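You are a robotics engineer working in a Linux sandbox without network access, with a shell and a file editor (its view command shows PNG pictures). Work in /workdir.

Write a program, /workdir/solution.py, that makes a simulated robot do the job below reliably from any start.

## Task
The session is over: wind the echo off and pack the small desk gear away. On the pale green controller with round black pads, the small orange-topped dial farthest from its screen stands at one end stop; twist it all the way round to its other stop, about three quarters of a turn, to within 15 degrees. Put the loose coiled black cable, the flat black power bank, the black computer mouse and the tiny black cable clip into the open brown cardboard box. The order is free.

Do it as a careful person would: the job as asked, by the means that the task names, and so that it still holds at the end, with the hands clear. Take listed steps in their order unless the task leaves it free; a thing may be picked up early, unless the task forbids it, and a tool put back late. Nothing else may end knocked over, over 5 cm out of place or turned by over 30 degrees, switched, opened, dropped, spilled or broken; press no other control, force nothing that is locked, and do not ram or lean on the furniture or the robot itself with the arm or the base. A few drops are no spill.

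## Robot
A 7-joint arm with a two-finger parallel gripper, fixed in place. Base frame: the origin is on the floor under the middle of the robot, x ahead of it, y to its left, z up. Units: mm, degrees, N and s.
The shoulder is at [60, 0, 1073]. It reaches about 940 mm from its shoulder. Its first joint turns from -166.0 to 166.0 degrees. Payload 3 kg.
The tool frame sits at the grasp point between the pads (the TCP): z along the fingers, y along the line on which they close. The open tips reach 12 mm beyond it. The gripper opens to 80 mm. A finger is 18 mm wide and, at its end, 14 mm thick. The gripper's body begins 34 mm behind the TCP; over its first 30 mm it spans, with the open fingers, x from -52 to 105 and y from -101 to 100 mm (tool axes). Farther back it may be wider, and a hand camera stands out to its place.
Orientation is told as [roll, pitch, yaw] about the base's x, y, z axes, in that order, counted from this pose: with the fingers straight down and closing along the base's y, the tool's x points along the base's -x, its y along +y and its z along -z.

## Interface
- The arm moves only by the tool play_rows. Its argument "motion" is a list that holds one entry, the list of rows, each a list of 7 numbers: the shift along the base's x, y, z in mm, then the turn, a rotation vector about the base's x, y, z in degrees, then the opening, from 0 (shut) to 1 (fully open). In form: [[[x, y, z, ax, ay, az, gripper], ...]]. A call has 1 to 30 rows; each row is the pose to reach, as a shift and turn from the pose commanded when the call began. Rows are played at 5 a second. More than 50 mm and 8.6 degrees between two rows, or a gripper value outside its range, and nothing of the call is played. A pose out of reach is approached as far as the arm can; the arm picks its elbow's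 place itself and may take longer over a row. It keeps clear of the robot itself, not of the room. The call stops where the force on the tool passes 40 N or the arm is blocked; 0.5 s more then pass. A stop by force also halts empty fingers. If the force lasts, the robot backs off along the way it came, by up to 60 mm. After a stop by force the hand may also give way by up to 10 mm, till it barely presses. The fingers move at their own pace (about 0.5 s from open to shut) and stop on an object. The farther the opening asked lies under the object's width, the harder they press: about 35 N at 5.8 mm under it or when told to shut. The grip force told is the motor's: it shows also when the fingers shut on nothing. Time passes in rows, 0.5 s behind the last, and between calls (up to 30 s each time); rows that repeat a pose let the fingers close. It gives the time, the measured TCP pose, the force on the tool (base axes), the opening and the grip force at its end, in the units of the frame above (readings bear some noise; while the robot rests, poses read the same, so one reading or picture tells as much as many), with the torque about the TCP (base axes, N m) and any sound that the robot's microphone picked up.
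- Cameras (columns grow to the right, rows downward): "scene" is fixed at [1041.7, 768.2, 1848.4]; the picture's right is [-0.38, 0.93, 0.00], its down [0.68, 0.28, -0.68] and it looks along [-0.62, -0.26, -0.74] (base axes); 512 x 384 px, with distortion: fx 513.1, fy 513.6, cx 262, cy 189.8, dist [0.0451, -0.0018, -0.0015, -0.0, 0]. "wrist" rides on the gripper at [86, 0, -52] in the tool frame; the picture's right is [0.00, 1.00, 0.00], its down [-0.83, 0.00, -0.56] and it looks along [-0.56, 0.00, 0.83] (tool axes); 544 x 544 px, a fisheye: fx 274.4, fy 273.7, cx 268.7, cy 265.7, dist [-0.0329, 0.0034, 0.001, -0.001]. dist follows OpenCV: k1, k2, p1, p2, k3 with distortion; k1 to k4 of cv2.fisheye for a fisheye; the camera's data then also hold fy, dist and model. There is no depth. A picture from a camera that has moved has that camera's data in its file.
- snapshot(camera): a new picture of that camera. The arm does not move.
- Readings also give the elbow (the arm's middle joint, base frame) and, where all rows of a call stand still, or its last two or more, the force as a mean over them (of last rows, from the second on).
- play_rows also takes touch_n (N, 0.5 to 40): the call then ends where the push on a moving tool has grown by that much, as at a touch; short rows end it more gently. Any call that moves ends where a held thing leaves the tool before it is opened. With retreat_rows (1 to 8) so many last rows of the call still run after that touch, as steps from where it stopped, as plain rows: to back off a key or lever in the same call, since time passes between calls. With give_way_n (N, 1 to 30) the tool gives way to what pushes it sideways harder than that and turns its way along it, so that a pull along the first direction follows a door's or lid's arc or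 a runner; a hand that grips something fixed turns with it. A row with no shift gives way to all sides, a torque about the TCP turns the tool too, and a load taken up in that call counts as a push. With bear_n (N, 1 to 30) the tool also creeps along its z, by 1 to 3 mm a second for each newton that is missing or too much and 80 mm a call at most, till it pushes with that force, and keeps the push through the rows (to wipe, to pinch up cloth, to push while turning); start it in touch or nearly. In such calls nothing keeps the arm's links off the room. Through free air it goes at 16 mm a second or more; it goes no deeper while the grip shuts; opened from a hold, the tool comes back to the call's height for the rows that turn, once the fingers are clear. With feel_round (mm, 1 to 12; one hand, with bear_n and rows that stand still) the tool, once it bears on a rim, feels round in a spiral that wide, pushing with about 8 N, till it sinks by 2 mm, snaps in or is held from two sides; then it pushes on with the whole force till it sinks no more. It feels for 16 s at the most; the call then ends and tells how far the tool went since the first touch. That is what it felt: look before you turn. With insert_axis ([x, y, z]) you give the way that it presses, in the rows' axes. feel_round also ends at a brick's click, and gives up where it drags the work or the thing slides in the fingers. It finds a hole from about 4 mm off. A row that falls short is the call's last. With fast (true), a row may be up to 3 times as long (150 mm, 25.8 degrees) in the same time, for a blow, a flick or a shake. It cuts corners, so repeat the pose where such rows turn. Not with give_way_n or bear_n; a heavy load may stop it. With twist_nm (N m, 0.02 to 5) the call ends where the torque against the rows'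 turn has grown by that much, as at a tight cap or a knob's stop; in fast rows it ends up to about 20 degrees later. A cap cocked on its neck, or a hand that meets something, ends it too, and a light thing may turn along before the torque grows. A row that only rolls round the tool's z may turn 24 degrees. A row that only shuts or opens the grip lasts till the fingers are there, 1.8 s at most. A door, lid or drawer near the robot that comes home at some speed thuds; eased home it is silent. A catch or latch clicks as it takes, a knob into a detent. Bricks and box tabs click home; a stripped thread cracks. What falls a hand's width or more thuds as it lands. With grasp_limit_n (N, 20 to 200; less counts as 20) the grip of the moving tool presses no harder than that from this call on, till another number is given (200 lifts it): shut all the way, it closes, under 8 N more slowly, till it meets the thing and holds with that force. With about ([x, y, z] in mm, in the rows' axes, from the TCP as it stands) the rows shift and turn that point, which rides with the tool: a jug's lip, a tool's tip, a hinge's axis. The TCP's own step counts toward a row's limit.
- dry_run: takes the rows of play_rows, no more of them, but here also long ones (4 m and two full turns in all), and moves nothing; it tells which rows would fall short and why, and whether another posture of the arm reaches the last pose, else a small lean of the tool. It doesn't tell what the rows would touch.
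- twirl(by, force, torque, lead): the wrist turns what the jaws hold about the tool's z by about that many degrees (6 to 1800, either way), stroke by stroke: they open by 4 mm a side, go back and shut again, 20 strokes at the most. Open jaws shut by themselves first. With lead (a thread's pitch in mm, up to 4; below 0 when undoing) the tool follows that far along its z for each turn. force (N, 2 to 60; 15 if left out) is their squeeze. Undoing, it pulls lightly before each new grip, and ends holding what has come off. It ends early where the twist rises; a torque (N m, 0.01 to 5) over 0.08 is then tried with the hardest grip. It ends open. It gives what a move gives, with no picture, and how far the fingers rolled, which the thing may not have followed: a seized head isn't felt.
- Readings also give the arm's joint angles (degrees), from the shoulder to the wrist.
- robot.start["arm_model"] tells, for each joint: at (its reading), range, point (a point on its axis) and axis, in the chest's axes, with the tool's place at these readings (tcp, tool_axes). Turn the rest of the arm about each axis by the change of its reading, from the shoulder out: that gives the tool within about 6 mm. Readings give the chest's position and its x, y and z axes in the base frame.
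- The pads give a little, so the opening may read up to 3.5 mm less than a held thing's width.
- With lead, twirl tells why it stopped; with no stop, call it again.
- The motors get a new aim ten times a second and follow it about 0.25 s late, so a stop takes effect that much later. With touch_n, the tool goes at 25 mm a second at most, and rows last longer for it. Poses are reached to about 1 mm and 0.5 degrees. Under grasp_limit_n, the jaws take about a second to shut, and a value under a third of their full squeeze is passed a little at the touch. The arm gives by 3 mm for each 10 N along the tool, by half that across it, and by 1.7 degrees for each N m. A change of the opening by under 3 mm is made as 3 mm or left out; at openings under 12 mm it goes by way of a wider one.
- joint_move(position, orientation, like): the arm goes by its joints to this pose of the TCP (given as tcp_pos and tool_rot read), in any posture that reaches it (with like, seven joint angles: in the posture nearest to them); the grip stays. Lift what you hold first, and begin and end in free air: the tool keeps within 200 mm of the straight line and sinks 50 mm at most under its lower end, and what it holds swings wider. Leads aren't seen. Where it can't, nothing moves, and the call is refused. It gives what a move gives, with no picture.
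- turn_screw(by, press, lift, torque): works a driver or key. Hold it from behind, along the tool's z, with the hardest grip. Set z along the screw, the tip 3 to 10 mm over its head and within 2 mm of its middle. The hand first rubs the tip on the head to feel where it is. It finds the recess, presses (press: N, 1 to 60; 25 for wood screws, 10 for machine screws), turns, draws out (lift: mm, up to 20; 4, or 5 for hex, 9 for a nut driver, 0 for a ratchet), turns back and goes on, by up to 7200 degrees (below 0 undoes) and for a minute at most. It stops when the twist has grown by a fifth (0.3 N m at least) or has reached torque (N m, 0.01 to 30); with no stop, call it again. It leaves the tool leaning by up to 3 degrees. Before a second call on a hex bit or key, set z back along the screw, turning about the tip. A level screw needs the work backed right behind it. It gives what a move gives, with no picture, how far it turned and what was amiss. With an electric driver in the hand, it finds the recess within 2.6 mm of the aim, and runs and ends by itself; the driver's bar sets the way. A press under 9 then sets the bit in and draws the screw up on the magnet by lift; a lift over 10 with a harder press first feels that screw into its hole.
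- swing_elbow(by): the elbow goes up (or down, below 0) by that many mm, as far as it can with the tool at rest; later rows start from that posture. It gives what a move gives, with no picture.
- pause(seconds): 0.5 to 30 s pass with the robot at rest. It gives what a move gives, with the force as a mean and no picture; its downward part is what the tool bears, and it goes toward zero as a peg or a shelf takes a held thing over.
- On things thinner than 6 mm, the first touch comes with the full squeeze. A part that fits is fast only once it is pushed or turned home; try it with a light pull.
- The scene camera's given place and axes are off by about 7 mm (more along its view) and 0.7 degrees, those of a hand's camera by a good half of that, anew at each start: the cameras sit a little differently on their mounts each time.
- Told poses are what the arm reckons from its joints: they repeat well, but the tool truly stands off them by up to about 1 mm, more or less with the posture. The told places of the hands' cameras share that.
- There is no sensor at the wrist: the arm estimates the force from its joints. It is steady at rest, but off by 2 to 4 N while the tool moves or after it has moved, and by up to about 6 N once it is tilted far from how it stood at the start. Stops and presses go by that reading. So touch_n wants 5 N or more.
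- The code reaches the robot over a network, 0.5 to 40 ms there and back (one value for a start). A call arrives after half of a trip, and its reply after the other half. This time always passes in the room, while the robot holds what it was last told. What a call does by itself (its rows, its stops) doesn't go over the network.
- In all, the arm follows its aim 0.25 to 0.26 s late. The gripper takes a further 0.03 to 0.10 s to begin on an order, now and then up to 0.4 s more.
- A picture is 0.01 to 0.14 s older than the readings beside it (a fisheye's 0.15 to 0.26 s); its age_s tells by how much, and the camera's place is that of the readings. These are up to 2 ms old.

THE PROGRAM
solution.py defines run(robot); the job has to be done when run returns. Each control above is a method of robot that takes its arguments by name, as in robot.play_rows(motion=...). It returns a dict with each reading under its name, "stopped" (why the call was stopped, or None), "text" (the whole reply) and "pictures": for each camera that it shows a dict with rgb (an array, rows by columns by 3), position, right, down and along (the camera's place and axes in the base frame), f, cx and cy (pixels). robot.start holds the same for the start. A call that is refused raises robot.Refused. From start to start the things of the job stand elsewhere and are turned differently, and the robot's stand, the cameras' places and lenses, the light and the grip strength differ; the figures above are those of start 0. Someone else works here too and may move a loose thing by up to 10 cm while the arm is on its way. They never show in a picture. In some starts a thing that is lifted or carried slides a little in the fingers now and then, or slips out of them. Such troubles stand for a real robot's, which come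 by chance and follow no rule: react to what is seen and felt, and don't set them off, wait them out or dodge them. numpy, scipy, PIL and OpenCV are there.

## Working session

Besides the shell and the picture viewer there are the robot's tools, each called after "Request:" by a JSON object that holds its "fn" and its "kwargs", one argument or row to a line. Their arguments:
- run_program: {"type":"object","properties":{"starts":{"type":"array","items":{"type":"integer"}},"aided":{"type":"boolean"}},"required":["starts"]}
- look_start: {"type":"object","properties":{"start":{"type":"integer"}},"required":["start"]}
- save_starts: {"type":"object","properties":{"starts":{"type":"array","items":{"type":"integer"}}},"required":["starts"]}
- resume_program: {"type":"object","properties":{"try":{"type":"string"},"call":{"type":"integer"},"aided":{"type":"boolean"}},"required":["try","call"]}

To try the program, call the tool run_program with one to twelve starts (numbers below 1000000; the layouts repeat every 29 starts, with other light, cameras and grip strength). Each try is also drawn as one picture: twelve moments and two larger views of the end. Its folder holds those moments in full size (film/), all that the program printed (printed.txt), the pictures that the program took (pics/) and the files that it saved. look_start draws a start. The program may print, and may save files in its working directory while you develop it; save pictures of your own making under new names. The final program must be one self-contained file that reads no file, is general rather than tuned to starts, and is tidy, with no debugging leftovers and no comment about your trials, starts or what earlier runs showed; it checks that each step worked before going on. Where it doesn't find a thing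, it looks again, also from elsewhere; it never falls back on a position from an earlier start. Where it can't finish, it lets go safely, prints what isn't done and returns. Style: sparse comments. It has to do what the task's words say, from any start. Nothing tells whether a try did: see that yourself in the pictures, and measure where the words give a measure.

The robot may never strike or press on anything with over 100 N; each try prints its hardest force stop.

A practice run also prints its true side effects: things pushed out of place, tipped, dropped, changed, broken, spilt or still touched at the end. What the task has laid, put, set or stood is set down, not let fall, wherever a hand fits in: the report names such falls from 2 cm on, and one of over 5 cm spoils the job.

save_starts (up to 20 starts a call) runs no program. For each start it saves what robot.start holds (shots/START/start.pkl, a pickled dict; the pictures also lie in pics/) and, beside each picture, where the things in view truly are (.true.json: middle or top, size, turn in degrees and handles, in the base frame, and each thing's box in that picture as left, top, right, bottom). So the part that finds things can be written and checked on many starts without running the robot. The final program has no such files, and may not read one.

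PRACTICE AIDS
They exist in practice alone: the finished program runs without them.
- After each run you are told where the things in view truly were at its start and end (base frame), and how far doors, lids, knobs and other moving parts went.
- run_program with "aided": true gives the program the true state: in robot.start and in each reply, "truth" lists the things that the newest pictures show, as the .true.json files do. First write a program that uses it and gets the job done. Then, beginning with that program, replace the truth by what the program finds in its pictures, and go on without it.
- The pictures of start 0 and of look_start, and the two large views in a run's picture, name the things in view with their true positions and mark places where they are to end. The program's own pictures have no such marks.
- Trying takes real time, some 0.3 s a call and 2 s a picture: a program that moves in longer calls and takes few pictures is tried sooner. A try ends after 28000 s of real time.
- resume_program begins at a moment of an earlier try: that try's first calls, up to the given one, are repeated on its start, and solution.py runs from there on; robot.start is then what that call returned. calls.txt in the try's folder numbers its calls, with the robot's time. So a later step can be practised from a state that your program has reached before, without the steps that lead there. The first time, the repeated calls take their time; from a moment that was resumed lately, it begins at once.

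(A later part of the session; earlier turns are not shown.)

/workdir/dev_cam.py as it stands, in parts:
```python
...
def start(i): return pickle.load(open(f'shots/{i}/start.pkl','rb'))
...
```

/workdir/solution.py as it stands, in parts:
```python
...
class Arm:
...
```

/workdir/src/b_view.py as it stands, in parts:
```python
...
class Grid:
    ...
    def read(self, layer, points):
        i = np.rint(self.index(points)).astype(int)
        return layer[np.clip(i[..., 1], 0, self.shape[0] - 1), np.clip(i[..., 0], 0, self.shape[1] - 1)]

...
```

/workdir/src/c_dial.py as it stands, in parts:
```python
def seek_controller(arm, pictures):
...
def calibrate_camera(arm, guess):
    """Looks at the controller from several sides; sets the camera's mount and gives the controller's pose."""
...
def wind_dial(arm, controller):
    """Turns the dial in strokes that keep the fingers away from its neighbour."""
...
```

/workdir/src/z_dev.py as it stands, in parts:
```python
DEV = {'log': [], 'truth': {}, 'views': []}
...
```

```bash
cd /workdir && cat src/b_view.py src/c_ctl.py src/c_dial.py
```

```text
# ---------------------------------------------------------------- pictures

class View:
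    """A picture with its camera; mount corrects the told place and axes."""

    def __init__(self, picture, mount=None, tool=None, opening=80.0):
        self.rgb = picture['rgb'].astype(np.float32)
        self.fisheye = picture['model'] == 'fisheye'
        self.focal = np.array([picture['f'], picture['fy']])
        self.centre = np.array([picture['cx'], picture['cy']])
        self.dist = np.array(picture['dist'], float)
        u, _, vt = np.linalg.svd(np.array([picture[k] for k in ('right', 'down', 'along')], float).T)
        self.told = Pose(picture['position'], u @ vt)
        self.tool, self.opening = tool, opening
        self.remount(np.zeros(6) if mount is None else mount)
        logs = np.log(cv2.GaussianBlur(self.rgb, (0, 0), 0.7) + 6.0)
        self.light = logs.mean(-1)
        self.warm = cv2.GaussianBlur(logs[..., 0] - logs[..., 2], (0, 0), 0.6)
        self.cool = -self.warm
        # Pale desk and brown card are alike in tone; black plastic is far lower.
        self.tone = logs[..., 0] + 0.5 * np.clip(self.warm - 0.15, 0, 1)
        self.valid = self._clear_of_hand()

    def remount(self, mount):
        self.camera = self.told @ Pose(mount[:3], spin(mount[3:]))
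        self.eye = self.camera.p

    def pixels(self, points):
        x, y, z = np.moveaxis((points - self.eye) @ self.camera.R, -1, 0)
        d = self.dist
        if self.fisheye:
            r = np.hypot(x, y) + 1e-9
            t = np.minimum(np.arctan2(r, z), 1.6)
            s = t * t
            k = t * (1 + s * (d[0] + s * (d[1] + s * (d[2] + s * d[3])))) / r
            u, v = x * k, y * k
        else:
            z = np.maximum(z, 1.0)
            x, y = x / z, y / z
            s = np.minimum(x * x + y * y, 1.5)
            k = 1 + s * (d[0] + s * (d[1] + s * d[4]))
            u = x * k + 2 * d[2] * x * y + d[3] * (s + 2 * x * x)
            v = y * k + d[2] * (s + 2 * y * y) + 2 * d[3] * x * y
        return np.stack([u, v], -1) * self.focal + self.centre

    def cast(self, points, z):
        """Where the lines of sight through these points meet the level z."""
        ray = points - self.eye
        return self.eye + ray * ((z - self.eye[2]) / np.minimum(ray[..., 2:], -1.0))

    def sample(self, points, *layers):
        uv = self.pixels(points).astype(np.float32)
        flat = uv.reshape(-1, uv.shape[-2], 2) if uv.ndim > 1 else uv.reshape(1, 1, 2)
        out = [cv2.remap(getattr(self, name), flat, None, cv2.INTER_LINEAR).reshape(uv.shape[:-1]) for name in layers]
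        return out if len(out) > 1 else out[0]

    def _clear_of_hand(self):
        h, w = self.light.shape
        mask = np.zeros((h, w), np.uint8)
        mask[2:-2, 2:-2] = 1
        if self.fisheye:
            rows, cols = np.mgrid[:h, :w]
            mask[np.hypot(cols - self.centre[0], rows - self.centre[1]) > 0.985 * self.focal[0]] = 0
        if self.fisheye and self.tool is not None:
            hand = np.zeros((h, w), np.uint8)
            for block in hand_blocks(self.opening):
                uv = self.pixels(self.tool(block)).astype(np.float32)
                cv2.fillConvexPoly(hand, np.round(cv2.convexHull(uv)).astype(np.int32), 1)
            edge = self.pixels(self.tool([(22.0, y, -33.0) for y in np.linspace(-160, 160, 33)]))
            cv2.fillPoly(hand, [np.round(np.vstack([edge, [(w, h), (0, h)]])).astype(np.int32)], 1)
            mask[cv2.dilate(hand, np.ones((9, 9), np.uint8)) > 0] = 0
        return mask.astype(np.float32)


class Grid:
    """A level patch of the room, as an array."""

    def __init__(self, centre, half, step):
        self.step = step
        half = np.broadcast_to(half, 2)
        self.origin = np.asarray(centre, float)[:2] - half
        nx, ny = (2 * half / step).astype(int) + 1
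        self.shape = (ny, nx)
        self.xy = self.origin + step * np.stack(np.meshgrid(np.arange(nx), np.arange(ny)), -1)

    def index(self, points):
        return (np.asarray(points)[..., :2] - self.origin) / self.step

    def read(self, layer, points):
        i = np.rint(self.index(points)).astype(int)
        return layer[np.clip(i[..., 1], 0, self.shape[0] - 1), np.clip(i[..., 0], 0, self.shape[1] - 1)]

    def fill(self, *point_sets):
        mask = np.zeros(self.shape, np.uint8)
        for points in point_sets:
            hull = cv2.convexHull(self.index(points).astype(np.float32))
            cv2.fillConvexPoly(mask, np.round(hull * 16).astype(np.int32), 1, shift=4)
        return mask > 0


def disc(radius):
    n = int(np.ceil(radius))
    return (np.hypot(*np.mgrid[-n:n + 1, -n:n + 1]) <= radius + 0.01).astype(np.uint8)


def peaks(score, radius, floor, most):
    rows, cols = np.nonzero((score >= cv2.dilate(score, disc(radius))) & (score > floor))
    order = np.argsort(-score[rows, cols])[:most]
    return rows[order], cols[order]


def find_edges(view, points, normals, reach, layer, sign=1.0):
    """For each point, how far along its normal the layer steps up, and by how much."""
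    pixel = np.median(np.linalg.norm(points - view.eye, axis=1)) / view.focal[0]
    step = pixel / 2
    n = int(reach / step) + 5
    offsets = np.arange(-n, n + 1) * step
    along = np.cross(normals, UP)
    lines = points[:, None] + offsets[:, None] * normals[:, None]
    profile, valid = view.sample(np.stack([lines + k * pixel * along[:, None] for k in (-1, 0, 1)]), layer, 'valid')
    profile, valid = sign * profile.mean(0), valid.min(0) > 0.99
    slope, plain = (ndimage.gaussian_filter1d(p, 1.6, axis=1, order=1, mode='nearest') for p in (profile, np.exp(profile)))
    slope[~ndimage.minimum_filter1d(valid, 9, axis=1)] = 0
    k = np.arange(len(points))
    i = 3 + np.argmax((slope * np.exp(-0.5 * (offsets / reach) ** 2))[:, 3:-3], axis=1)
    height = np.maximum(slope[k, i], 0) * 7
    # The logarithm picks the edge; the plain brightness places it without bias.
    i = i - 1 + np.argmax(plain[k[:, None], i[:, None] + np.arange(-1, 3)], axis=1)
    a, b, c = plain[k, i - 1], plain[k, i], plain[k, i + 1]
    shift = np.clip(0.5 * (a - c) / np.minimum(a - 2 * b + c, -1e-9), -1, 1)
    return offsets[i] + shift * step, height, valid[:, n - 4:n + 5].all(1)


def find_circle(view, centre, radius, reach, layer, sign):
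    """The middle of a level disc near centre, or None."""
    centre = np.array(centre, float)
    normals = at_height(unit(np.arange(0, 360, 9.0)), 0.0)
    design = np.c_[normals[:, :2], np.ones(len(normals))]
    for span in (reach, reach / 2, reach / 3):
        offset, height, seen = find_edges(view, centre + radius * normals, normals, span, layer, sign)
        if seen.mean() < 0.95 or np.median(height) < 0.08:
            return None
        weight = np.ones(len(normals))
        for _ in range(5):
            x = np.linalg.lstsq(design * weight[:, None], offset * weight, rcond=None)[0]
            miss = design @ x - offset
            weight = 1 / np.hypot(1, miss / (0.03 * radius + 0.1))
        centre[:2] += x[:2]
    good = np.median(abs(miss)) < 0.04 * radius + 0.15 and abs(x[2]) < 0.1 * radius + 1
    return centre if good else None


# ---------------------------------------------------------------- the controller

def find_controller(view, centre=(350.0, 150.0), half=800.0):
    """The controller's pose, from its dark round pads and its pale blue screen; or None."""
    grid = Grid(centre, half, 2.5)
    light, warm, valid = view.sample(at_height(grid.xy, PAD_Z), 'light', 'warm', 'valid')
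    inner = np.pad(disc(6.5), 3).astype(np.float32)
    ring = (disc(10) - np.pad(disc(8.7), 1)).astype(np.float32)
    pad = cv2.filter2D(light, -1, ring / ring.sum() - inner / inner.sum())
    pad *= cv2.erode(valid, disc(10))
    spots = grid.xy[peaks(pad, 8, 0.15, 400)]
    pad = np.clip(pad, -0.3, 0.5)
    gaps = spots[None] - spots[:, None]
    best, best_score = None, 0.0
    screen = SCREEN + np.array([(x, y) for x in range(-55, 56, 10) for y in (-4, 3, 9)])
    for i, j in zip(*np.nonzero(abs(np.linalg.norm(gaps, axis=-1) - 100) < 7)):
        R = turn('z', bearing(gaps[i, j]))[:2, :2]
        origins = spots[i] - PADS @ R.T
        scores = grid.read(pad, origins[:, None] + PADS @ R.T).sum(1)
        for origin, score in zip(origins[scores > 2.0], scores[scores > 2.0]):
            lit, dark = origin + screen @ R.T, origin + PADS @ R.T
            blue = np.median(grid.read(warm, dark)) - np.median(grid.read(warm, lit))
            glows = grid.read(light, lit) - np.median(grid.read(light, dark)) > 0.7
            score += 5 * glows.mean()
            if glows.mean() > 0.6 and blue > -0.05 and score > best_score:
                best, best_score = (origin, R), score
    if best is None:
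        return None
    model = PADS @ best[1].T + best[0]
    apart = np.linalg.norm(model[:, None] - spots, axis=-1)
    near = apart.min(1) < 12
    if near.sum() < 8:
        return None
    a, b = PADS[near], spots[apart.argmin(1)[near]]
    cross = (a - a.mean(0)).T @ (b - b.mean(0))
    yaw = np.degrees(np.arctan2(cross[0, 1] - cross[1, 0], np.trace(cross)))
    return Pose.flat(b.mean(0) - turn('z', yaw)[:2, :2] @ a.mean(0), yaw, 0.0)


def calibrate(views, guess):
    """The hand camera's mount and the controller's pose, from several views of the pads."""
    marks = at_height(PADS, PAD_Z)
    sightings = []
    for view in views:
        pose = find_controller(view, guess.p, 260.0)
        if pose is None or np.linalg.norm(pose.p - guess.p) > 25:
            pose = guess
        found = [(k, find_circle(view, p, PAD_RADIUS, 4.5, 'light', 1)) for k, p in enumerate(pose(marks))]
        found = [(k, view.pixels(p)) for k, p in found if p is not None]
        if len(found) >= 5:
            sightings.append((view, marks[[k for k, _ in found]], np.array([uv for _, uv in found])))
    if len(sightings) < 3:
        return None

    def misses(x):
        pose = Pose.flat(x[6:8], x[8], x[9])
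        out = [x[:3] / 6.0, x[3:6] / 0.6, x[9:10] / 0.4]
        for (view, points, uv), slack in zip(sightings, x[10:].reshape(-1, 6)):
            view.remount(x[:6] + slack)
            off = (view.pixels(pose(points)) - uv).ravel() / 0.3
            out += [off / (1 + (off / 2) ** 2) ** 0.25, slack[:3] / 0.3, slack[3:] / 0.05]
        return np.concatenate(out)

    start = np.r_[np.zeros(6), guess.p[:2], guess.yaw, 0.0, np.zeros(6 * len(sightings))]
    fit = least_squares(misses, start, method='lm')
    for view in views:
        view.remount(fit.x[:6])
    if np.median(abs(fit.fun)) > 2.5:
        return None
    dev_print('cal', np.round(fit.x[:10], 2).tolist(), [len(s[1]) for s in sightings], np.round(np.median(abs(fit.fun)), 2), np.round(fit.x[10:].reshape(-1, 6)[:, :3].std(0), 2))  # DEV
    return fit.x[:6], Pose.flat(fit.x[6:8], fit.x[8], 0.0)


def seek_controller(arm, pictures):
    for view in (View(pictures['wrist'], None, arm.tool), View(pictures['scene'])):
        pose = find_controller(view)
        if pose is not None:
            return pose
    for spot in sweep(bearing(arm.tool.p - SHOULDER)):
        pose = find_controller(arm.look_from(spot)) or find_controller(arm.look('scene'))
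        if pose is not None:
            return pose
    raise Trouble('the controller was not found')


def sweep(azimuth):
    """High places to look from, on an arc round the robot, the nearest first."""
    bearings = sorted(np.arange(-60, 121, 30), key=lambda a: abs(a - azimuth))
    return [hand_pose(at_height(SHOULDER[:2] + 520 * unit(a), DESK + 340), a) for a in bearings]


def calibrate_camera(arm, guess):
    """Looks at the controller from several sides; sets the camera's mount and gives the controller's pose."""
    for _ in range(3):
        azimuth = bearing(guess.p - SHOULDER)
        guess = find_controller(arm.look_from(camera_over(guess.p[:2] - 70 * unit(azimuth), azimuth, DESK + 240))) or guess
        middle, views = guess([-10.0, -5.0, PAD_Z]), []
        for yaw, pitch, distance in ((-80, 0, 140), (-10, 22, 190), (55, 0, 130), (120, 0, 190), (185, 15, 140)):
            pose = hand_pose(middle, azimuth + yaw, pitch)
            views.append(arm.look_from(pose.moved(-pose.R @ [20.0, 0.0, distance])))
        result = calibrate(views, guess)
        if result is not None:
            arm.mount = result[0]
            return result[1]
        arm.travel(arm.aim.lifted_to(DESK + 300))
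        guess = seek_controller(arm, {name: arm.robot.snapshot(camera=name)['pictures'][name] for name in ('wrist', 'scene')})
    raise Trouble('the hand camera could not be calibrated on the controller')


def read_dial(view, controller):
    """The middle of the dial farthest from the screen, and its pointer's bearing on the controller; or None."""
    farthest = DIALS[np.argmax(np.linalg.norm(DIALS - SCREEN, axis=1))]
    centre = find_circle(view, controller(at_height(farthest, DIAL_Z)), DIAL_RADIUS, 3.5, 'cool', 1)
    if centre is None:
        return None
    angles = np.arange(0, 360, 2.0)
    spokes = at_height(unit(angles + controller.yaw), 0.0)
    white = view.sample(centre + np.arange(3.4, 5.1, 0.4)[:, None, None] * spokes, 'cool').mean(0)
    white = ndimage.gaussian_filter1d(white, 3, mode='wrap') - ndimage.median_filter(white, 45, mode='wrap')
    dev_print('dial', np.round(centre, 1), angles[np.argmax(white)], round(float(white.max()), 2), np.round(controller(at_height(farthest, DIAL_Z)), 1))  # DEV
    return (centre, angles[np.argmax(white)]) if white.max() > 0.08 else None


def inspect_dial(arm, controller, yaw):
    """Reads the dial from close above, from another side if need be; gives the controller's pose too."""
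    for aside in (0, -30, 30, -60):
        spot = controller(at_height(DIALS[-1], 0.0))[:2] - 15 * unit(yaw + aside)
        view = arm.look_from(camera_over(spot, yaw + aside, DESK + 115))
        reading = read_dial(view, controller)
        if reading is not None:
            return controller, *reading
        high = arm.look_from(camera_over(controller.p[:2] - 60 * unit(yaw), yaw, DESK + 240))
        controller = find_controller(high) or controller
    raise Trouble('the dial could not be read')


def wind_dial(arm, controller):
    """Turns the dial in strokes that keep the fingers away from its neighbour."""
    travel, stroke, overrun = 270.0, 93.0, 8.0
    spot = controller(at_height(DIALS[-1], 0.0))
    square = min((controller.yaw, controller.yaw + 180), key=lambda yaw: abs(twist(spot, yaw)))
    facing = controller.yaw + 90
    controller, centre, pointer = inspect_dial(arm, controller, facing)
    # The scale is open toward the player: the pointer's side tells which stop it stands at.
    sense = 1 if np.cos(np.radians(pointer)) > 0 else -1
    first, left = pointer, travel
    for _ in range(4):
        count = int(np.ceil((left + overrun) / stroke))
        arc = (left + overrun) / count
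        grip = at_height(centre, DIAL_Z - 10 + TIP)
        begin, end = (hand_pose(grip, square + sense * side * arc / 2) for side in (-1, 1))
        arm.opening = 25.0
        if arm.travel(begin.lifted_to(grip[2] + 22), rest=1) and arm.move(begin, 5.0, rest=1, touch_n=7):
            for k in range(count):
                arm.set_fingers(0, force=20)
                turned = 10 < arm.width < 22 and arm.move(end, turn_step=6.0, rest=1, twist_nm=0.5)
                arm.set_fingers(25)
                if not turned or (k < count - 1 and not arm.move(begin, rest=1)):
                    break
        arm.move(arm.aim.lifted_to(TRAVEL_Z - 20), 20.0)
        arm.opening = 80.0
        controller, centre, pointer = inspect_dial(arm, controller, facing)
        left = travel - ((sense * (pointer - first) + 45) % 360 - 45)
        if left < 7:
            return
    if left > 12:
        raise Trouble(f'the dial is {left:.0f} degrees short of its stop')
```

```bash
cd /workdir && cat src/d_shapes.py src/e_fit.py src/z_dev.py dev_lib.py dev_t2.py
```

```text
# ---------------------------------------------------------------- the things

def block(xs, ys, zs, bevel=0.0):
    corners = np.array([(x, y, z) for x in xs for y in ys for z in zs], float)
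    if not bevel:
        return corners
    inward = np.sign(corners.mean(0) - corners) * bevel
    return np.vstack([corners + inward * share for share in np.vstack([1 - np.eye(3), (1 - 0.707 * (1 - np.eye(3)))])])


def mouse_body():
    sections = [(-53, 2.5, 5.5), (-51, 10.3, 11.5), (-48, 16.7, 16.8), (-44, 20.9, 23.7), (-36, 26.4, 33), (-28, 29.4, 37.5),
                (-20, 30.6, 40.3), (-12, 31.1, 41.5), (-4, 30.6, 41), (4, 29.7, 39.4), (20, 28, 34), (36, 26.2, 26.1),
                (44, 23.8, 21.6), (49, 20.7, 18), (52, 13.6, 13.4), (53, 4.5, 8.3)]
    a = np.radians([0, 3, 10, 20, 32, 45, 60, 75, 90])
    arch = [(side * x, z) for x, z in zip(abs(np.cos(a)) ** 0.96, np.sin(a) ** 0.5) for side in (-1, 1)]
    return np.array([(w * x, y, h * z) for y, w, h in sections for x, z in arch])


def cable_parts():
    section = [(25.3, 3.5), (25.3, 9), (28.5, 12.6), (32.3, 12.6), (35.7, 9), (35.7, 3.5), (32.3, 0), (28.5, 0)]
    rings = [np.array([(*(RING + r * unit(a)), z) for r, z in section]) for a in np.arange(0, 361, 22.5)]
    return [np.vstack(pair) for pair in zip(rings, rings[1:])] + [
        block((-26, -14), (-38, -24.5), (0, 14), 2.0),
        block((12, 32), (10.3, 13.7), (1.5, 5)), block((12, 32), (-13.7, -10.3), (1.5, 5)),
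        block((31.5, 55.5), (5.8, 18), (0, 7.5)), block((31.5, 55.5), (-16.3, -7.8), (0, 6))]


class Shape:
    """Convex parts in a thing's own frame, whose origin is under its middle."""

    def __init__(self, name, parts, middle, rests=((0, 0, 0),), extra=(), period=360, layer='tone'):
        self.name, self.parts, self.middle = name, parts, np.array(middle, float)
        self.rests, self.period, self.layer = rests, period, layer
        self.solid = parts + list(extra)
        points = np.vstack(self.solid)
        self.hull = points[ConvexHull(points).vertices]
        self.radius = np.linalg.norm(self.hull - self.middle, axis=1).max()

    def resting(self, xy, yaw, rest=(0, 0, 0), z=DESK):
        R = turn('z', yaw) @ spin(rest)
        return Pose([*(np.asarray(xy)[:2] - (R @ self.middle)[:2]), z - (self.hull @ R[2]).min()], R)


RING, RING_RADIUS = np.array([-20.0, 0.0]), 30.5
BOX_HALF, BOX_WALL, BOX_HEIGHT = np.array([100.0, 65.0]), 3.0, 62.0
FLOOR, RIM = DESK + 3.0, DESK + BOX_HEIGHT
BOX = Shape('box', [block((-99.8, 99.8), (-65, 65), (0, 61.5))], (0, 0, 31), period=180, layer='cool')
MOUSE = Shape('mouse', [mouse_body()], (0, -6, 17), rests=((0, 0, 0), (0, 180, 0), (0, 100, 0), (0, -100, 0)))
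BANK = Shape('power bank', [block((-24.8, 24.8), (-65, 65), (0, 26), 4.0)], (0, 0, 13), ((0, 0, 0), (0, 90, 0)), period=180)
CLIP = Shape('cable clip', [block((-11, 11), (-8, 8), (0, 11.8), 3.5), block((3.4, 8.8), (-6.6, 6.6), (6, 22.5), 1.0)], (1, 0, 8),
             rests=((0, 0, 0), (90, 0, 0), (-90, 0, 0), (0, 90, 0), (0, -135, 0)))
CABLE = Shape('cable', cable_parts(), (-11, 0, 6), rests=((0, 0, 0), (180, 0, 0)),
              extra=[block((55, 66), (6, 18), (1, 6)), block((55, 63), (-16, -8), (1, 5))])
GEAR = (MOUSE, BANK, CLIP, CABLE)


# ---------------------------------------------------------------- fitting shapes to pictures

def outline(view, parts, z, spacing):
    """Points of the parts that lie on their outline as seen, with its outward normals on the level z."""
    rims, hulls = [], []
    for part in parts:
        flat = view.cast(part, z)[:, :2]
        order = cv2.convexHull(flat.astype(np.float32), returnPoints=False)[:, 0]
        order = np.r_[order, order[0]]
        edges = np.diff(flat[order], axis=0)
        lengths = np.linalg.norm(edges, axis=1) + 1e-9
        normals = np.c_[edges[:, 1], -edges[:, 0]] / lengths[:, None]
        run = np.r_[0, np.cumsum(lengths)]
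        at = np.arange(spacing / 2, run[-1], spacing)
        k = np.searchsorted(run, at) - 1
        share = ((at - run[k]) / lengths[k])[:, None]
        rims.append((part[order[k]] * (1 - share) + part[order[k + 1]] * share, normals[k]))
        hulls.append((normals, (normals * flat[order[:-1]]).sum(1)))
    points, normals = (np.vstack(column) for column in zip(*rims))
    beyond = view.cast(points, z)[:, :2] + 1.2 * normals
    bare = np.all([(beyond @ n.T - c).max(1) > 0 for n, c in hulls], axis=0)
    return points[bare], at_height(normals[bare], 0.0)


def covered(view, points, bodies, margin):
    """Which of the points are seen on or within margin of one of the bodies."""
    hidden = np.zeros(len(points), bool)
    for body in bodies:
        z = min(body[:, 2].min(), points[:, 2].min())
        planes = ConvexHull(view.cast(body, z)[:, :2]).equations
        hidden |= (view.cast(points, z)[:, :2] @ planes[:, :2].T + planes[:, 2]).max(1) < margin
    return hidden


class Fit:
    """A pose with the share of its outline that the pictures bear out, and the share that they show."""

    def __init__(self, pose, score, seen):
        self.pose, self.score, self.seen = pose, score, seen


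ON_DESK = (30, 30, 0.01, 0.01, 0.01, 30)
TUMBLED = (30, 30, 8, 10, 10, 30)


def fit_shape(views, shape, pose, freedom=ON_DESK, frame=np.eye(3), reaches=(9, 6, 4, 3, 2.5, 2.5), hide=None):
    """Moves the pose onto the edges in the views; freedom is its spread along and about the frame's axes."""
    first, x = pose, np.zeros(7)
    pivot = first(shape.middle)
    spread = np.r_[freedom, 0.4]
    spacing = np.clip(shape.radius / 18, 1.5, 4.0)

    def posed(x):
        R = spin(frame @ x[3:6])
        return Pose(pivot + frame @ x[:3] + R @ (first.p - pivot), R @ first.R)

    for reach in reaches:
        rows, gaps, weights, shown, total = [], [], [], 0, 0
        for view in views:
            points, normals = outline(view, [pose(part) for part in shape.parts], pose(shape.middle)[2], spacing)
            z = pose(shape.middle)[2]
            flat = view.cast(points, z)
            pixel = np.linalg.norm(pose(shape.middle) - view.eye) / view.focal[0]
            gap, height, seen = find_edges(view, flat, normals, reach * max(pixel, 0.6), shape.layer)
            if hide is not None:
                seen &= ~hide(view, points)
            own = pose.inverse()(points)
            slopes = [((view.cast(posed(x + 0.1 * d)(own), z) - flat) * normals).sum(1) / 0.1 for d in np.eye(7)[:6]]
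            rows.append((np.c_[np.array(slopes).T, np.full(len(gap), pixel)] / pixel)[seen])
            gaps.append((gap / pixel - x[6])[seen])
            weights.append(np.clip((height[seen] - 0.1) / 0.25, 0, 1))
            shown, total = shown + seen.sum(), total + len(seen)
        if shown < 8:
            return Fit(pose, 0.0, 0.0)
        rows, gaps, weights = np.vstack(rows), np.concatenate(gaps), np.concatenate(weights)
        miss = gaps
        for _ in range(4):
            w = weights / (1 + (miss / (0.4 * reach)) ** 2) ** 2
            step = np.linalg.solve(rows.T @ (rows * w[:, None]) + np.diag(spread ** -2.0),
                                   rows.T @ (w * gaps) - x / spread ** 2)
            miss = gaps - rows @ step
        x = x + step
        pose = posed(x)
    return Fit(pose, float((weights * np.exp(-0.5 * (miss / 1.3) ** 2)).mean()), shown / total)


def desk_look(view):
    """The desk's tone and warmth in this view: those of its plain, pale parts."""
    usable = view.valid > 0
    plain = abs(view.light - cv2.blur(view.light, (9, 9))) < 0.03
    pale = usable & plain & (view.light > np.percentile(view.light[usable], 65))
    pale &= view.warm < np.percentile(view.warm[pale], 20) + 0.3
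    return np.median(view.tone[pale]), np.median(view.warm[pale])


def likeness(view, shape, points):
    """How much the picture at these points has the shape's colour, 0 to 1, and where it shows them."""
    tone, warm, valid = view.sample(points, 'tone', 'warm', 'valid')
    desk_tone, desk_warm = desk_look(view)
    if shape is BOX:
        return np.clip((warm - desk_warm - 0.2) / 0.25, 0, 1), valid > 0.99
    return np.clip((desk_tone - tone - 0.45) / 0.5, 0, 1), valid > 0.99


def propose(view, shape, centre, half, rest=(0, 0, 0), z=DESK, most=4, hide=None):
    """Poses on the level z within half of centre whose outlines enclose the shape's colour."""
    step, tile = (1.5 if shape is CLIP else 4.0 if shape is BOX else 2.5), 45.0
    band = 2 if shape is CABLE else 3
    reach = int((1.5 * shape.radius + 12) / step)
    grid = Grid(centre, np.asarray(half) + (reach + 2) * step + 2 * tile, step)
    level = z + shape.middle[2]
    colour, valid = likeness(view, shape, at_height(grid.xy, level))
    if hide is not None:
        valid &= ~hide(view, at_height(grid.xy, level).reshape(-1, 3)).reshape(grid.shape)
    colour = np.where(valid, colour, 0.5).astype(np.float32)
    n, found = int(tile / step), []
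    counts = np.ceil(np.broadcast_to(half, 2) / tile / 2 - 0.5).astype(int)
    for dx, dy in np.ndindex(*(2 * counts + 1)):
        col, row = np.rint(grid.index(np.asarray(centre)[:2] + 2 * tile * (np.array([dx, dy]) - counts))).astype(int)
        patch = colour[row - n - reach:row + n + reach + 1, col - n - reach:col + n + reach + 1]
        if patch.max() < 0.8 or patch.min() > 0.2:
            continue
        local = Grid(grid.xy[row, col], reach * step + 0.01, step)
        yaws = np.arange(0, shape.period, 30 if shape is CLIP else 10)
        scores = []
        for yaw in yaws:
            pose = shape.resting(grid.xy[row, col], yaw, rest, z)
            inside = local.fill(*[view.cast(pose(part), level) for part in shape.parts]).astype(np.uint8)
            around = cv2.dilate(inside, disc(band)) - inside
            rim = inside - cv2.erode(inside, disc(band))
            kernel = 0.5 * inside / inside.sum() + 0.5 * rim / rim.sum() - around / around.sum()
            scores.append(cv2.matchTemplate(patch, kernel.astype(np.float32), cv2.TM_CCORR))
        top, which = np.max(scores, 0), np.argmax(scores, 0)
        for r, c in zip(*peaks(top, 4, 0.3, 2)):
            found.append((top[r, c], grid.xy[row - n + r, col - n + c], yaws[which[r, c]]))
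    found.sort(key=lambda f: -f[0])
    poses, taken = [], []
    for _, xy, yaw in found:
        if len(taken) < most and all(np.linalg.norm(xy - other) > 0.4 * shape.radius for other in taken):
            taken.append(xy)
            poses += [shape.resting(xy, yaw + half_turn, rest, z) for half_turn in range(0, shape.period, 180)]
    return poses


DEV = {'log': [], 'truth': {}, 'views': []}
DEV_NAMES = {'mouse': 'computer mouse', 'power bank': 'power bank', 'cable clip': 'cable clip', 'cable': 'coiled cable', 'box': 'tape box'}


def dev_print(*a):
    DEV['log'].append(' '.join(str(x) for x in a))
    open('dev.txt', 'a').write(DEV['log'][-1] + '\n')


def dev_move(arm, options):
    r = arm.reply
    DEV['t'] = r['time']
    extra = [l for l in r['text'].split('\n') if 'sound' in l or 'hear' in l or 'short' in l]
    dev_print('  mv', r['time'], np.round(arm.aim.p, 1).tolist(), r['tcp_pos'], r['tool_rot'], 'w', r['width'], r['grasp_force'], 'F', r['ft_force'], 'j7', r['joint angles'][6], options or '', ('STOP ' + str(r['stopped'])) if r['stopped'] else '', extra or '')


def dev_look(arm, reply):
    DEV['truth'] = {t['name']: t for t in reply.get('truth', [])}
    DEV['n'] = DEV.get('n', 0) + 1
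    dev_print('  look', DEV['n'], 'w', arm.width)
    import pickle
    pickle.dump((reply['pictures'], arm.mount, (arm.tool.p, arm.tool.R), arm.width, DEV['truth']), open(f"view{DEV['n']:03d}.pkl", 'wb'))


def dev_err(tag, shape, fit):
    if fit is None:
        return dev_print(tag, shape.name, 'None')
    t = DEV['truth'].get(DEV_NAMES[shape.name])
    pose = fit.pose
    c = pose([0, 0, {'mouse': 21.5, 'power bank': 13, 'cable clip': 11.5, 'cable': 7, 'box': 31}[shape.name]])
    out = f'{tag} {shape.name} at {np.round(c, 1).tolist()} yaw {pose.yaw:.1f} tilt {np.degrees(np.arccos(np.clip(pose.R[2, 2], -1, 1))):.1f} score {fit.score:.2f} seen {fit.seen:.2f}'
    if t:
        out += f" ERR {np.round(c - t['centre'], 1).tolist()} {wrap(pose.yaw - t['yaw'], shape.period):.1f} true tilt {t['tilt']} foot {t['foot_top_z']}"
    dev_print(out)
import glob,pickle,json
exec(''.join(open(f).read() for f in sorted(glob.glob('/workdir/src/*.py'))))
from dev_cam import truth,start,deskframe
def tool_of(pic):
    v=View(pic); s,c=0.5624,0.8269
    return v.told@Pose(CAMERA_AT,np.array([[0,1,0],[-c,0,-s],[-s,0,c]]).T).inverse()
def wview(r,mount=None,opening=80.):
    pic=r['pictures']['wrist']; return View(pic,mount,tool_of(pic),opening)
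def show(view,gam=0.7): return (255*(view.rgb[...,::-1]/255)**gam).astype('u1').copy()
def tile(ims,cols,path):
    ims=list(ims)
    while len(ims)%cols: ims.append(ims[0]*0)
    cv2.imwrite(path,np.vstack([np.hstack(ims[i:i+cols]) for i in range(0,len(ims),cols)]))
NAMES={'computer mouse':MOUSE,'power bank':BANK,'cable clip':CLIP,'coiled cable':CABLE,'tape box':BOX}
def draw(im,view,shape,pose,col=(0,255,0),k=1):
    pts,_=outline(view,[pose(p) for p in shape.parts],pose.p[2],2.5)
    for u in view.pixels(pts): cv2.circle(im,tuple(np.round((u+0.5)*k-0.5).astype(int).tolist()),0,col,-1)
def err(shape,pose,t):
    P=Pose.flat(t['centre'],t['yaw']); c=np.array([0,0,t['size'][2]/2])
    return np.round(np.r_[(pose(c)-t['centre']),wrap(pose.yaw-t['yaw'],shape.period)],1).tolist()
dev_print=print
from dev_lib import *
import time
L=pickle.load(open('runs/004_start9/log.pkl','rb')); m=np.load('runs/004_start9/mount.npy'); T=truth(9)
ims=[]
for n,sh in NAMES.items():
    V=[wview(r,m) for t,r in L if t==n]; P=Pose.flat(T[n]['centre'],T[n]['yaw'])
    f=fit_shape(V,sh,P); print(n,'all',err(sh,f.pose,T[n]),round(f.score,2))
    f=fit_shape(V,sh,P,TUMBLED); print(n,'all6',err(sh,f.pose,T[n]),round(f.pose.tilt,1),round(f.score,2))
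    for k,v in enumerate(V[:6]):
        t=time.time(); c=propose(v,sh,P.p+[20,-30,0],120); t1=time.time()-t
        fs=[fit_shape([v],sh,p) for p in c]; f=max(fs,key=lambda f:f.score*min(1,f.seen/0.7))
        print('  ',err(sh,f.pose,T[n]),[(round(g.score,2),round(float(g.seen),1)) for g in fs],round(t1,1),round(time.time()-t,1))
        if k in (1,4):
            im=cv2.resize(show(v),None,fx=2,fy=2,interpolation=cv2.INTER_CUBIC); draw(im,v,sh,f.pose,k=2); c=v.pixels(f.pose(sh.middle))*2
            r=330 if sh is BOX else 160
            ims.append(cv2.resize(cv2.getRectSubPix(im,(2*r,2*r),tuple(c)),(320,320),interpolation=cv2.INTER_AREA))
tile(ims,5,'v/z.png')
```

```bash
cd /workdir && cat dev_cam.py && time python dev_t2.py
```

```text
import numpy as np, cv2, json, pickle
def axes(p): return np.array([p['right'],p['down'],p['along']],float)
def project(p,P):
    P=np.asarray(P,float); c=(P-np.asarray(p['position']))@axes(p).T
    x,y,z=c[...,0],c[...,1],c[...,2]; d=p['dist']
    if p['model']=='fisheye':
        r=np.hypot(x,y)+1e-9; t=np.arctan2(r,z); t2=t*t
        td=t*(1+t2*(d[0]+t2*(d[1]+t2*(d[2]+t2*d[3]))))
        u,v=x/r*td,y/r*td
    else:
        x,y=x/z,y/z; r2=x*x+y*y; k=1+r2*(d[0]+r2*(d[1]+r2*d[4]))
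        u=x*k+2*d[2]*x*y+d[3]*(r2+2*x*x); v=y*k+d[2]*(r2+2*y*y)+2*d[3]*x*y
    return np.stack([u*p['f']+p['cx'],v*p['fy']+p['cy']],-1)
def rays(p,uv):
    uv=np.asarray(uv,float).reshape(-1,2); d=np.asarray(p['dist'],float)
    x=(uv[:,0]-p['cx'])/p['f']; y=(uv[:,1]-p['cy'])/p['fy']
    if p['model']=='fisheye':
        td=np.hypot(x,y)+1e-9; t=td.copy()
        for _ in range(12):
            t2=t*t; t=td/(1+t2*(d[0]+t2*(d[1]+t2*(d[2]+t2*d[3]))))
        c=np.stack([x/td*np.sin(t),y/td*np.sin(t),np.cos(t)],-1)
    else:
        q=cv2.undistortPoints(np.stack([x,y],-1)[:,None],np.eye(3),d)[:,0]
        c=np.c_[q,np.ones(len(q))]; c/=np.linalg.norm(c,axis=1)[:,None]
    return c@axes(p)
def truth(i):
    T={}
    for c in ('scene','wrist'):
        for t in json.load(open(f'shots/{i}/pics/000_{c}.true.json'))['things']: T[t['name']]=t
    return T
def start(i): return pickle.load(open(f'shots/{i}/start.pkl','rb'))
def deskframe(i):
    T=truth(i); d=np.array(T['pad controller echo dial']['centre'][:2])
    a=np.pi/4 if d[1]>0 else 0
    u=np.array([np.cos(a),np.sin(a)]); v=np.array([-u[1],u[0]])
    return d,u,v
def ortho(p,o,ex,ey,w,h,res,z):
    a,b=np.meshgrid(np.arange(w)*res,np.arange(h)*res)
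    P=np.stack([o[0]+a*ex[0]+b*ey[0],o[1]+a*ex[1]+b*ey[1],a*0+z],-1)
    m=project(p,P).astype(np.float32)
    return cv2.remap(p['rgb'],m[...,0],m[...,1],cv2.INTER_CUBIC)
computer mouse all [0.4, -0.3, 0.5, -0.3] 0.7
computer mouse all6 [0.7, 0.5, 0.8, -1.0] 4.7 0.71
   [1.1, -0.1, 0.5, -2.3] [(0.81, 1.0), (0.49, 1.0), (0.23, 1.0), (0.45, 1.0), (0.18, 1.0), (0.13, 1.0), (0.19, 1.0), (0.16, 1.0)] 0.4 0.5
   [0.2, -0.1, 0.5, -0.8] [(0.92, 1.0), (0.32, 1.0), (0.24, 1.0), (0.17, 1.0), (0.18, 1.0), (0.1, 1.0), (0.28, 1.0), (0.18, 1.0)] 0.4 0.5
   [1.4, 0.1, 0.5, -0.6] [(0.84, 1.0), (0.27, 1.0), (0.49, 1.0), (0.18, 1.0), (0.1, 1.0), (0.22, 1.0)] 0.4 0.5
   [0.2, 0.1, 0.5, -0.7] [(0.89, 1.0), (0.25, 1.0), (0.31, 0.9), (0.19, 1.0), (0.21, 0.8), (0.15, 0.8), (0.27, 1.0), (0.16, 1.0)] 0.3 0.4
   [0.2, 0.5, 0.5, -0.7] [(0.85, 1.0), (0.24, 1.0), (0.44, 0.9), (0.17, 1.0), (0.19, 1.0), (0.23, 1.0)] 0.3 0.4
   [0.3, -0.3, 0.5, -0.3] [(0.87, 1.0), (0.24, 1.0), (0.37, 0.9), (0.29, 0.9), (0.29, 1.0), (0.15, 1.0), (0.25, 0.7), (0.2, 0.8)] 0.3 0.4
power bank all [0.6, -0.3, -0.0, -0.4] 0.88
power bank all6 [0.6, -0.4, -0.0, -0.5] 0.3 0.88
   [0.9, -0.5, -0.0, -0.5] [(0.99, 1.0), (0.58, 1.0), (0.56, 1.0)] 0.2 0.2
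   [0.5, -1.3, -0.0, -0.2] [(0.88, 1.0), (0.72, 1.0), (0.27, 0.7)] 0.2 0.2
   [0.9, -0.4, -0.0, -0.4] [(0.98, 1.0)] 0.2 0.2
   [1.0, -0.4, -0.0, -0.4] [(0.91, 1.0), (0.49, 1.0), (0.25, 1.0), (0.55, 0.9)] 0.2 0.3
   [0.3, -0.3, -0.0, -0.3] [(0.99, 1.0), (0.51, 1.0), (0.15, 0.9), (0.57, 1.0)] 0.2 0.3
   [0.6, -0.7, 0.0, -0.3] [(0.97, 1.0), (0.36, 1.0), (0.55, 1.0), (0.25, 1.0)] 0.2 0.3
cable clip all [0.9, 0.1, 0.5, 0.4] 0.94
cable clip all6 [0.9, 0.1, 0.7, 0.3] 0.7 0.94
   [0.8, 0.2, 0.5, 0.5] [(0.98, 1.0), (0.65, 1.0), (0.54, 1.0), (0.33, 1.0), (0.52, 1.0), (0.45, 1.0), (0.42, 1.0), (0.47, 1.0)] 0.1 0.1
   [1.0, 0.3, 0.5, 0.3] [(0.84, 1.0), (0.9, 1.0), (0.46, 1.0), (0.37, 1.0), (0.42, 1.0), (0.37, 1.0), (0.43, 1.0), (0.37, 1.0)] 0.1 0.2
   [1.2, 0.2, 0.5, 0.6] [(0.97, 1.0), (0.65, 1.0), (0.41, 1.0), (0.37, 1.0), (0.33, 1.0), (0.33, 1.0), (0.36, 1.0), (0.39, 1.0)] 0.1 0.1
   [1.0, 0.1, 0.5, 0.7] [(0.79, 1.0), (0.94, 1.0), (0.7, 1.0), (0.67, 1.0), (0.41, 1.0), (0.5, 1.0), (0.46, 1.0), (0.45, 1.0)] 0.1 0.2
   [1.0, 0.3, 0.5, 1.4] [(0.98, 1.0), (0.57, 1.0), (0.35, 1.0), (0.45, 1.0), (0.42, 1.0), (0.35, 1.0), (0.44, 1.0), (0.4, 1.0)] 0.0 0.1
   [0.9, 0.1, 0.5, 0.2] [(0.81, 1.0), (0.98, 1.0), (0.61, 1.0), (0.46, 1.0), (0.44, 1.0), (0.44, 1.0), (0.42, 1.0), (0.45, 0.8)] 0.1 0.2
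coiled cable all [0.5, 0.6, 0.0, -0.1] 0.63
coiled cable all6 [0.4, 0.5, 0.3, 0.0] 1.1 0.64
   [0.2, 0.2, 0.0, 0.1] [(0.67, 1.0), (0.28, 1.0)] 0.7 0.8
   [1.0, 0.1, 0.0, 0.4] [(0.64, 1.0), (0.06, 1.0)] 0.7 0.7
   [0.7, 0.2, -0.0, 1.0] [(0.63, 1.0), (0.11, 1.0)] 0.6 0.7
   [0.8, 0.2, -0.0, 0.2] [(0.6, 1.0), (0.06, 1.0)] 0.7 0.7
   [0.3, 0.8, -0.0, 0.8] [(0.63, 1.0), (0.16, 1.0)] 0.7 0.7
   [0.2, 0.3, -0.0, 0.0] [(0.62, 1.0), (0.06, 1.0)] 0.6 0.7
tape box all [0.6, -1.0, -0.0, 0.0] 0.65
tape box all6 [0.5, -1.0, -0.9, -0.0] 0.1 0.67
   [1.1, -1.1, -0.0, -0.1] [(0.6, 0.8), (0.36, 1.0)] 0.2 0.3
   [0.6, -1.3, -0.0, -0.1] [(0.61, 0.7)] 0.2 0.3
   [0.8, -1.4, 0.0, 0.1] [(0.64, 0.7)] 0.2 0.2
   [0.6, -1.9, 0.0, -0.0] [(0.68, 0.7)] 0.2 0.3
   [0.5, -0.6, -0.0, 0.0] [(0.73, 0.8)] 0.2 0.3
   [0.5, -0.7, -0.0, -0.0] [(0.88, 0.7), (0.64, 0.6)] 0.2 0.3
real	0m16.423s
user	0m16.087s
sys	0m0.492s
```

View /workdir/start0/pics/000_wrist.png

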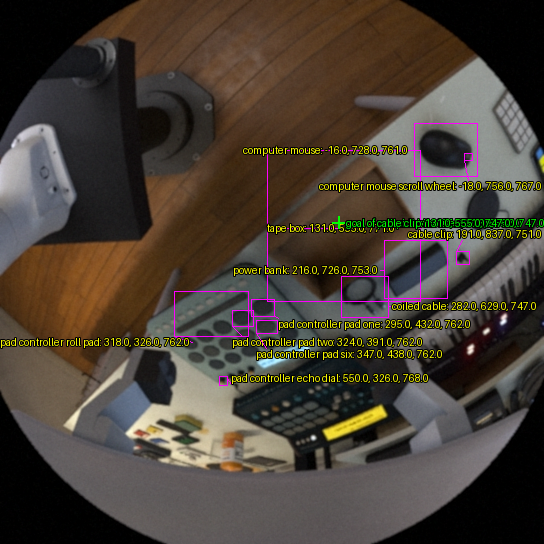

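View /workdir/start0/pics/000_scene.png

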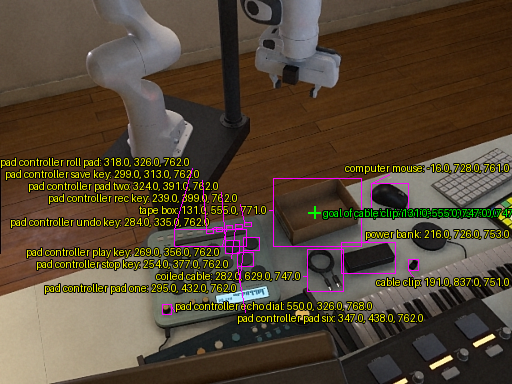

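```bash
cd /workdir && cat > build.py <<'E'
import glob,sys
final='final' in sys.argv
out=[]
for f in sorted(glob.glob('/workdir/src/*.py')):
    if final and f.endswith('z_dev.py'): continue
    t=open(f).read()
    if final: t=''.join(l for l in t.splitlines(True) if not l.rstrip().endswith('# DEV'))
    out.append(t)
s=''.join(out).rstrip()+'\n'
compile(s,'solution.py','exec')
open('/workdir/solution.py','w').write(s)
print(len(s.splitlines()),'lines')
E
cat > src/y_run.py <<'E'
def run(robot):
    arm = Arm(robot)
    controller = calibrate_camera(arm, seek_controller(arm, robot.start['pictures']))
    wind_dial(arm, controller)


E
python build.py
```

```text
784 lines
```

Request:
{"fn": "run_program", "kwargs": {
  "starts": [0,3],
  "aided": true
}}

```text
start 0: the program ran to its end; ended at 65 s after 31 calls; force stops 0; side effects: none; picture: runs/006_start0/film.png
truly, at the start (base frame, mm): pad controller echo dial middle [550.0, 326.0, 768.0], turned to 270.0 degrees (shut 0.0, open 270.0); coiled cable middle [282.0, 629.0, 747.0], turned 45.0 degrees; tape box middle [131.0, 555.0, 771.0], turned -45.0 degrees; power bank middle [216.0, 726.0, 753.0], turned -140.0 degrees; computer mouse middle [-16.0, 728.0, 761.0], turned -2.0 degrees; cable clip middle [191.0, 837.0, 751.0], turned 159.0 degrees; pad controller rec key middle [239.0, 399.0, 762.0], slid to -0.0 (shut 0.0, open 2.0); pad controller stop key middle [254.0, 377.0, 762.0], slid to -0.0 (shut 0.0, open 2.0); pad controller play key middle [269.0, 356.0, 762.0], slid to -0.0 (shut 0.0, open 2.0); pad controller pad one middle [295.0, 432.0, 762.0], slid to -0.0 (shut 0.0, open 2.0); pad controller undo key middle [284.0, 335.0, 762.0], slid to -0.0 (shut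 0.0, open 2.0); pad controller pad two middle [324.0, 391.0, 762.0], slid to -0.0 (shut 0.0, open 2.0); pad controller save key middle [299.0, 313.0, 762.0], slid to -0.0 (shut 0.0, open 2.0); pad controller roll pad middle [318.0, 326.0, 762.0], slid to -0.0 (shut 0.0, open 2.0); pad controller pad six middle [347.0, 438.0, 762.0], slid to -0.0 (shut 0.0, open 2.0); computer mouse scroll wheel middle [-18.0, 756.0, 767.0], turned to -0.0 degrees (shut 0.0, open 360.0)
truly, at the end (base frame, mm): pad controller echo dial middle [550.0, 326.0, 768.0], turned to 0.0 degrees (shut 0.0, open 270.0); coiled cable middle [282.0, 629.0, 747.0], turned 45.0 degrees; tape box middle [131.0, 555.0, 771.0], turned -45.0 degrees; power bank middle [216.0, 726.0, 753.0], turned -140.0 degrees; computer mouse middle [-16.0, 728.0, 761.0], turned -2.0 degrees; cable clip middle [191.0, 837.0, 751.0], turned 159.0 degrees; sampler save key middle [659.0, 435.0, 807.0], slid to -0.0 (shut 0.0, open 2.0); sampler erase key middle [689.0, 407.0, 807.0], slid to -0.0 (shut 0.0, open 2.0); sampler record key middle [630.0, 462.0, 807.0], slid to -0.0 (shut 0.0, open 2.0); pad controller drive dial middle [532.0, 351.0, 768.0], turned to 160.0 degrees (shut 0.0, open 270.0); pad controller filter dial middle [515.0, 377.0, 768.0], turned to 130.0 degrees (shut 0.0, open 270.0); sampler stop key middle [601.0, 489.0, 807.0], slid to -0.0 (shut 0.0, open 2.0); sampler pad four middle [693.0, 471.0, 812.0], slid to -0.0 (shut 0.0, open 2.0); sampler pad five middle [722.0, 444.0, 812.0], slid to -0.0 (shut 0.0, open 2.0); pad controller pitch dial middle [497.0, 402.0, 768.0], turned to 100.0 degrees (shut 0.0, open 270.0); sampler pad three middle [664.0, 498.0, 812.0], slid to -0.0 (shut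 0.0, open 2.0)
truly, parts that move: pad controller echo dial turns from 0 (shut) to 270 (open) degrees: 270 at the start, -0 to 270 on the way, 0 at the end; pad controller rec key slides from 0 (shut) to 2 (open) mm: -0 at the start, -0 to -0 on the way, -0 at the end; pad controller stop key slides from 0 (shut) to 2 (open) mm: -0 at the start, -0 to -0 on the way, -0 at the end; pad controller play key slides from 0 (shut) to 2 (open) mm: -0 at the start, -0 to -0 on the way, -0 at the end; pad controller pad one slides from 0 (shut) to 2 (open) mm: -0 at the start, -0 to -0 on the way, -0 at the end; pad controller undo key slides from 0 (shut) to 2 (open) mm: -0 at the start, -0 to -0 on the way, -0 at the end; pad controller pad two slides from 0 (shut) to 2 (open) mm: -0 at the start, -0 to -0 on the way, -0 at the end; pad controller save key slides from 0 (shut) to 2 (open) mm: -0 at the start, -0 to -0 on the way, -0 at the end

start 3: the program ran to its end; ended at 68 s after 31 calls; force stops 0; side effects: none; picture: runs/006_start3/film.png
truly, at the start (base frame, mm): pad controller echo dial middle [619.0, -209.0, 768.0], turned to 270.0 degrees (shut 0.0, open 270.0); coiled cable middle [650.0, 213.0, 747.0], turned -10.0 degrees; tape box middle [476.0, 308.0, 771.0], turned 96.0 degrees; power bank middle [627.0, 369.0, 753.0], turned -23.0 degrees; computer mouse middle [458.0, 508.0, 761.0], turned 35.0 degrees; cable clip middle [725.0, 428.0, 751.0], turned -94.0 degrees; computer mouse scroll wheel middle [440.0, 529.0, 767.0], turned to -0.0 degrees (shut 0.0, open 360.0); computer keyboard right key middle [516.0, 635.0, 747.0], slid to -0.0 (shut 0.0, open 2.0); computer keyboard down key middle [512.0, 656.0, 747.0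], slid to -0.0 (shut 0.0, open 2.0); computer keyboard up key middle [537.0, 639.0, 748.0], slid to -0.0 (shut 0.0, open 2.0); computer keyboard left key middle [508.0, 677.0, 747.0], slid to -0.0 (shut 0.0, open 2.0)
truly, at the end (base frame, mm): pad controller echo dial middle [619.0, -209.0, 768.0], turned to -0.0 degrees (shut 0.0, open 270.0); coiled cable middle [650.0, 213.0, 747.0], turned -10.0 degrees; tape box middle [476.0, 308.0, 771.0], turned 96.0 degrees; power bank middle [627.0, 369.0, 753.0], turned -23.0 degrees; computer mouse middle [458.0, 508.0, 761.0], turned 35.0 degrees; cable clip middle [725.0, 428.0, 751.0], turned -94.0 degrees; sampler save key middle [773.0, -209.0, 807.0], slid to -0.0 (shut 0.0, open 2.0); sampler erase key middle [775.0, -249.0, 807.0], slid to -0.0 (shut 0.0, open 2.0); sampler record key middle [772.0, -169.0, 807.0], slid to -0.0 (shut 0.0, open 2.0); pad controller drive dial middle [625.0, -178.0, 768.0], turned to 160.0 degrees (shut 0.0, open 270.0); pad controller filter dial middle [630.0, -148.0, 768.0], turned to 130.0 degrees (shut 0.0, open 270.0); sampler stop key middle [771.0, -129.0, 807.0], slid to -0.0 (shut 0.0, open 2.0); sampler pad four middle [823.0, -207.0, 812.0], slid to -0.0 (shut 0.0, open 2.0); sampler pad five middle [824.0, -247.0, 812.0], slid to -0.0 (shut 0.0, open 2.0); pad controller pitch dial middle [636.0, -117.0, 768.0], turned to 100.0 degrees (shut 0.0, open 270.0); sampler pad three middle [822.0, -167.0, 812.0], slid to -0.0 (shut 0.0, open 2.0)
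truly, parts that move: pad controller echo dial turns from 0 (shut) to 270 (open) degrees: 270 at the start, -0 to 270 on the way, -0 at the end; computer mouse scroll wheel turns from 0 (shut) to 360 (open) degrees: -0 at the start, -0 to -0 on the way, -0 at the end; computer keyboard right key slides from 0 (shut) to 2 (open) mm: -0 at the start, -0 to -0 on the way, -0 at the end; computer keyboard down key slides from 0 (shut) to 2 (open) mm: -0 at the start, -0 to -0 on the way, -0 at the end; computer keyboard up key slides from 0 (shut) to 2 (open) mm: -0 at the start, -0 to -0 on the way, -0 at the end; computer keyboard left key slides from 0 (shut) to 2 (open) mm: -0 at the start, -0 to -0 on the way, -0 at the end; pad controller pad thirteen slides from 0 (shut) to 2 (open) mm: -0 at the start, -0 to -0 on the way, -0 at the end; pad controller pad eight slides from 0 (shut) to 2 (open) mm: -0 at the start, -0 to -0 on the way, -0 at the end
```

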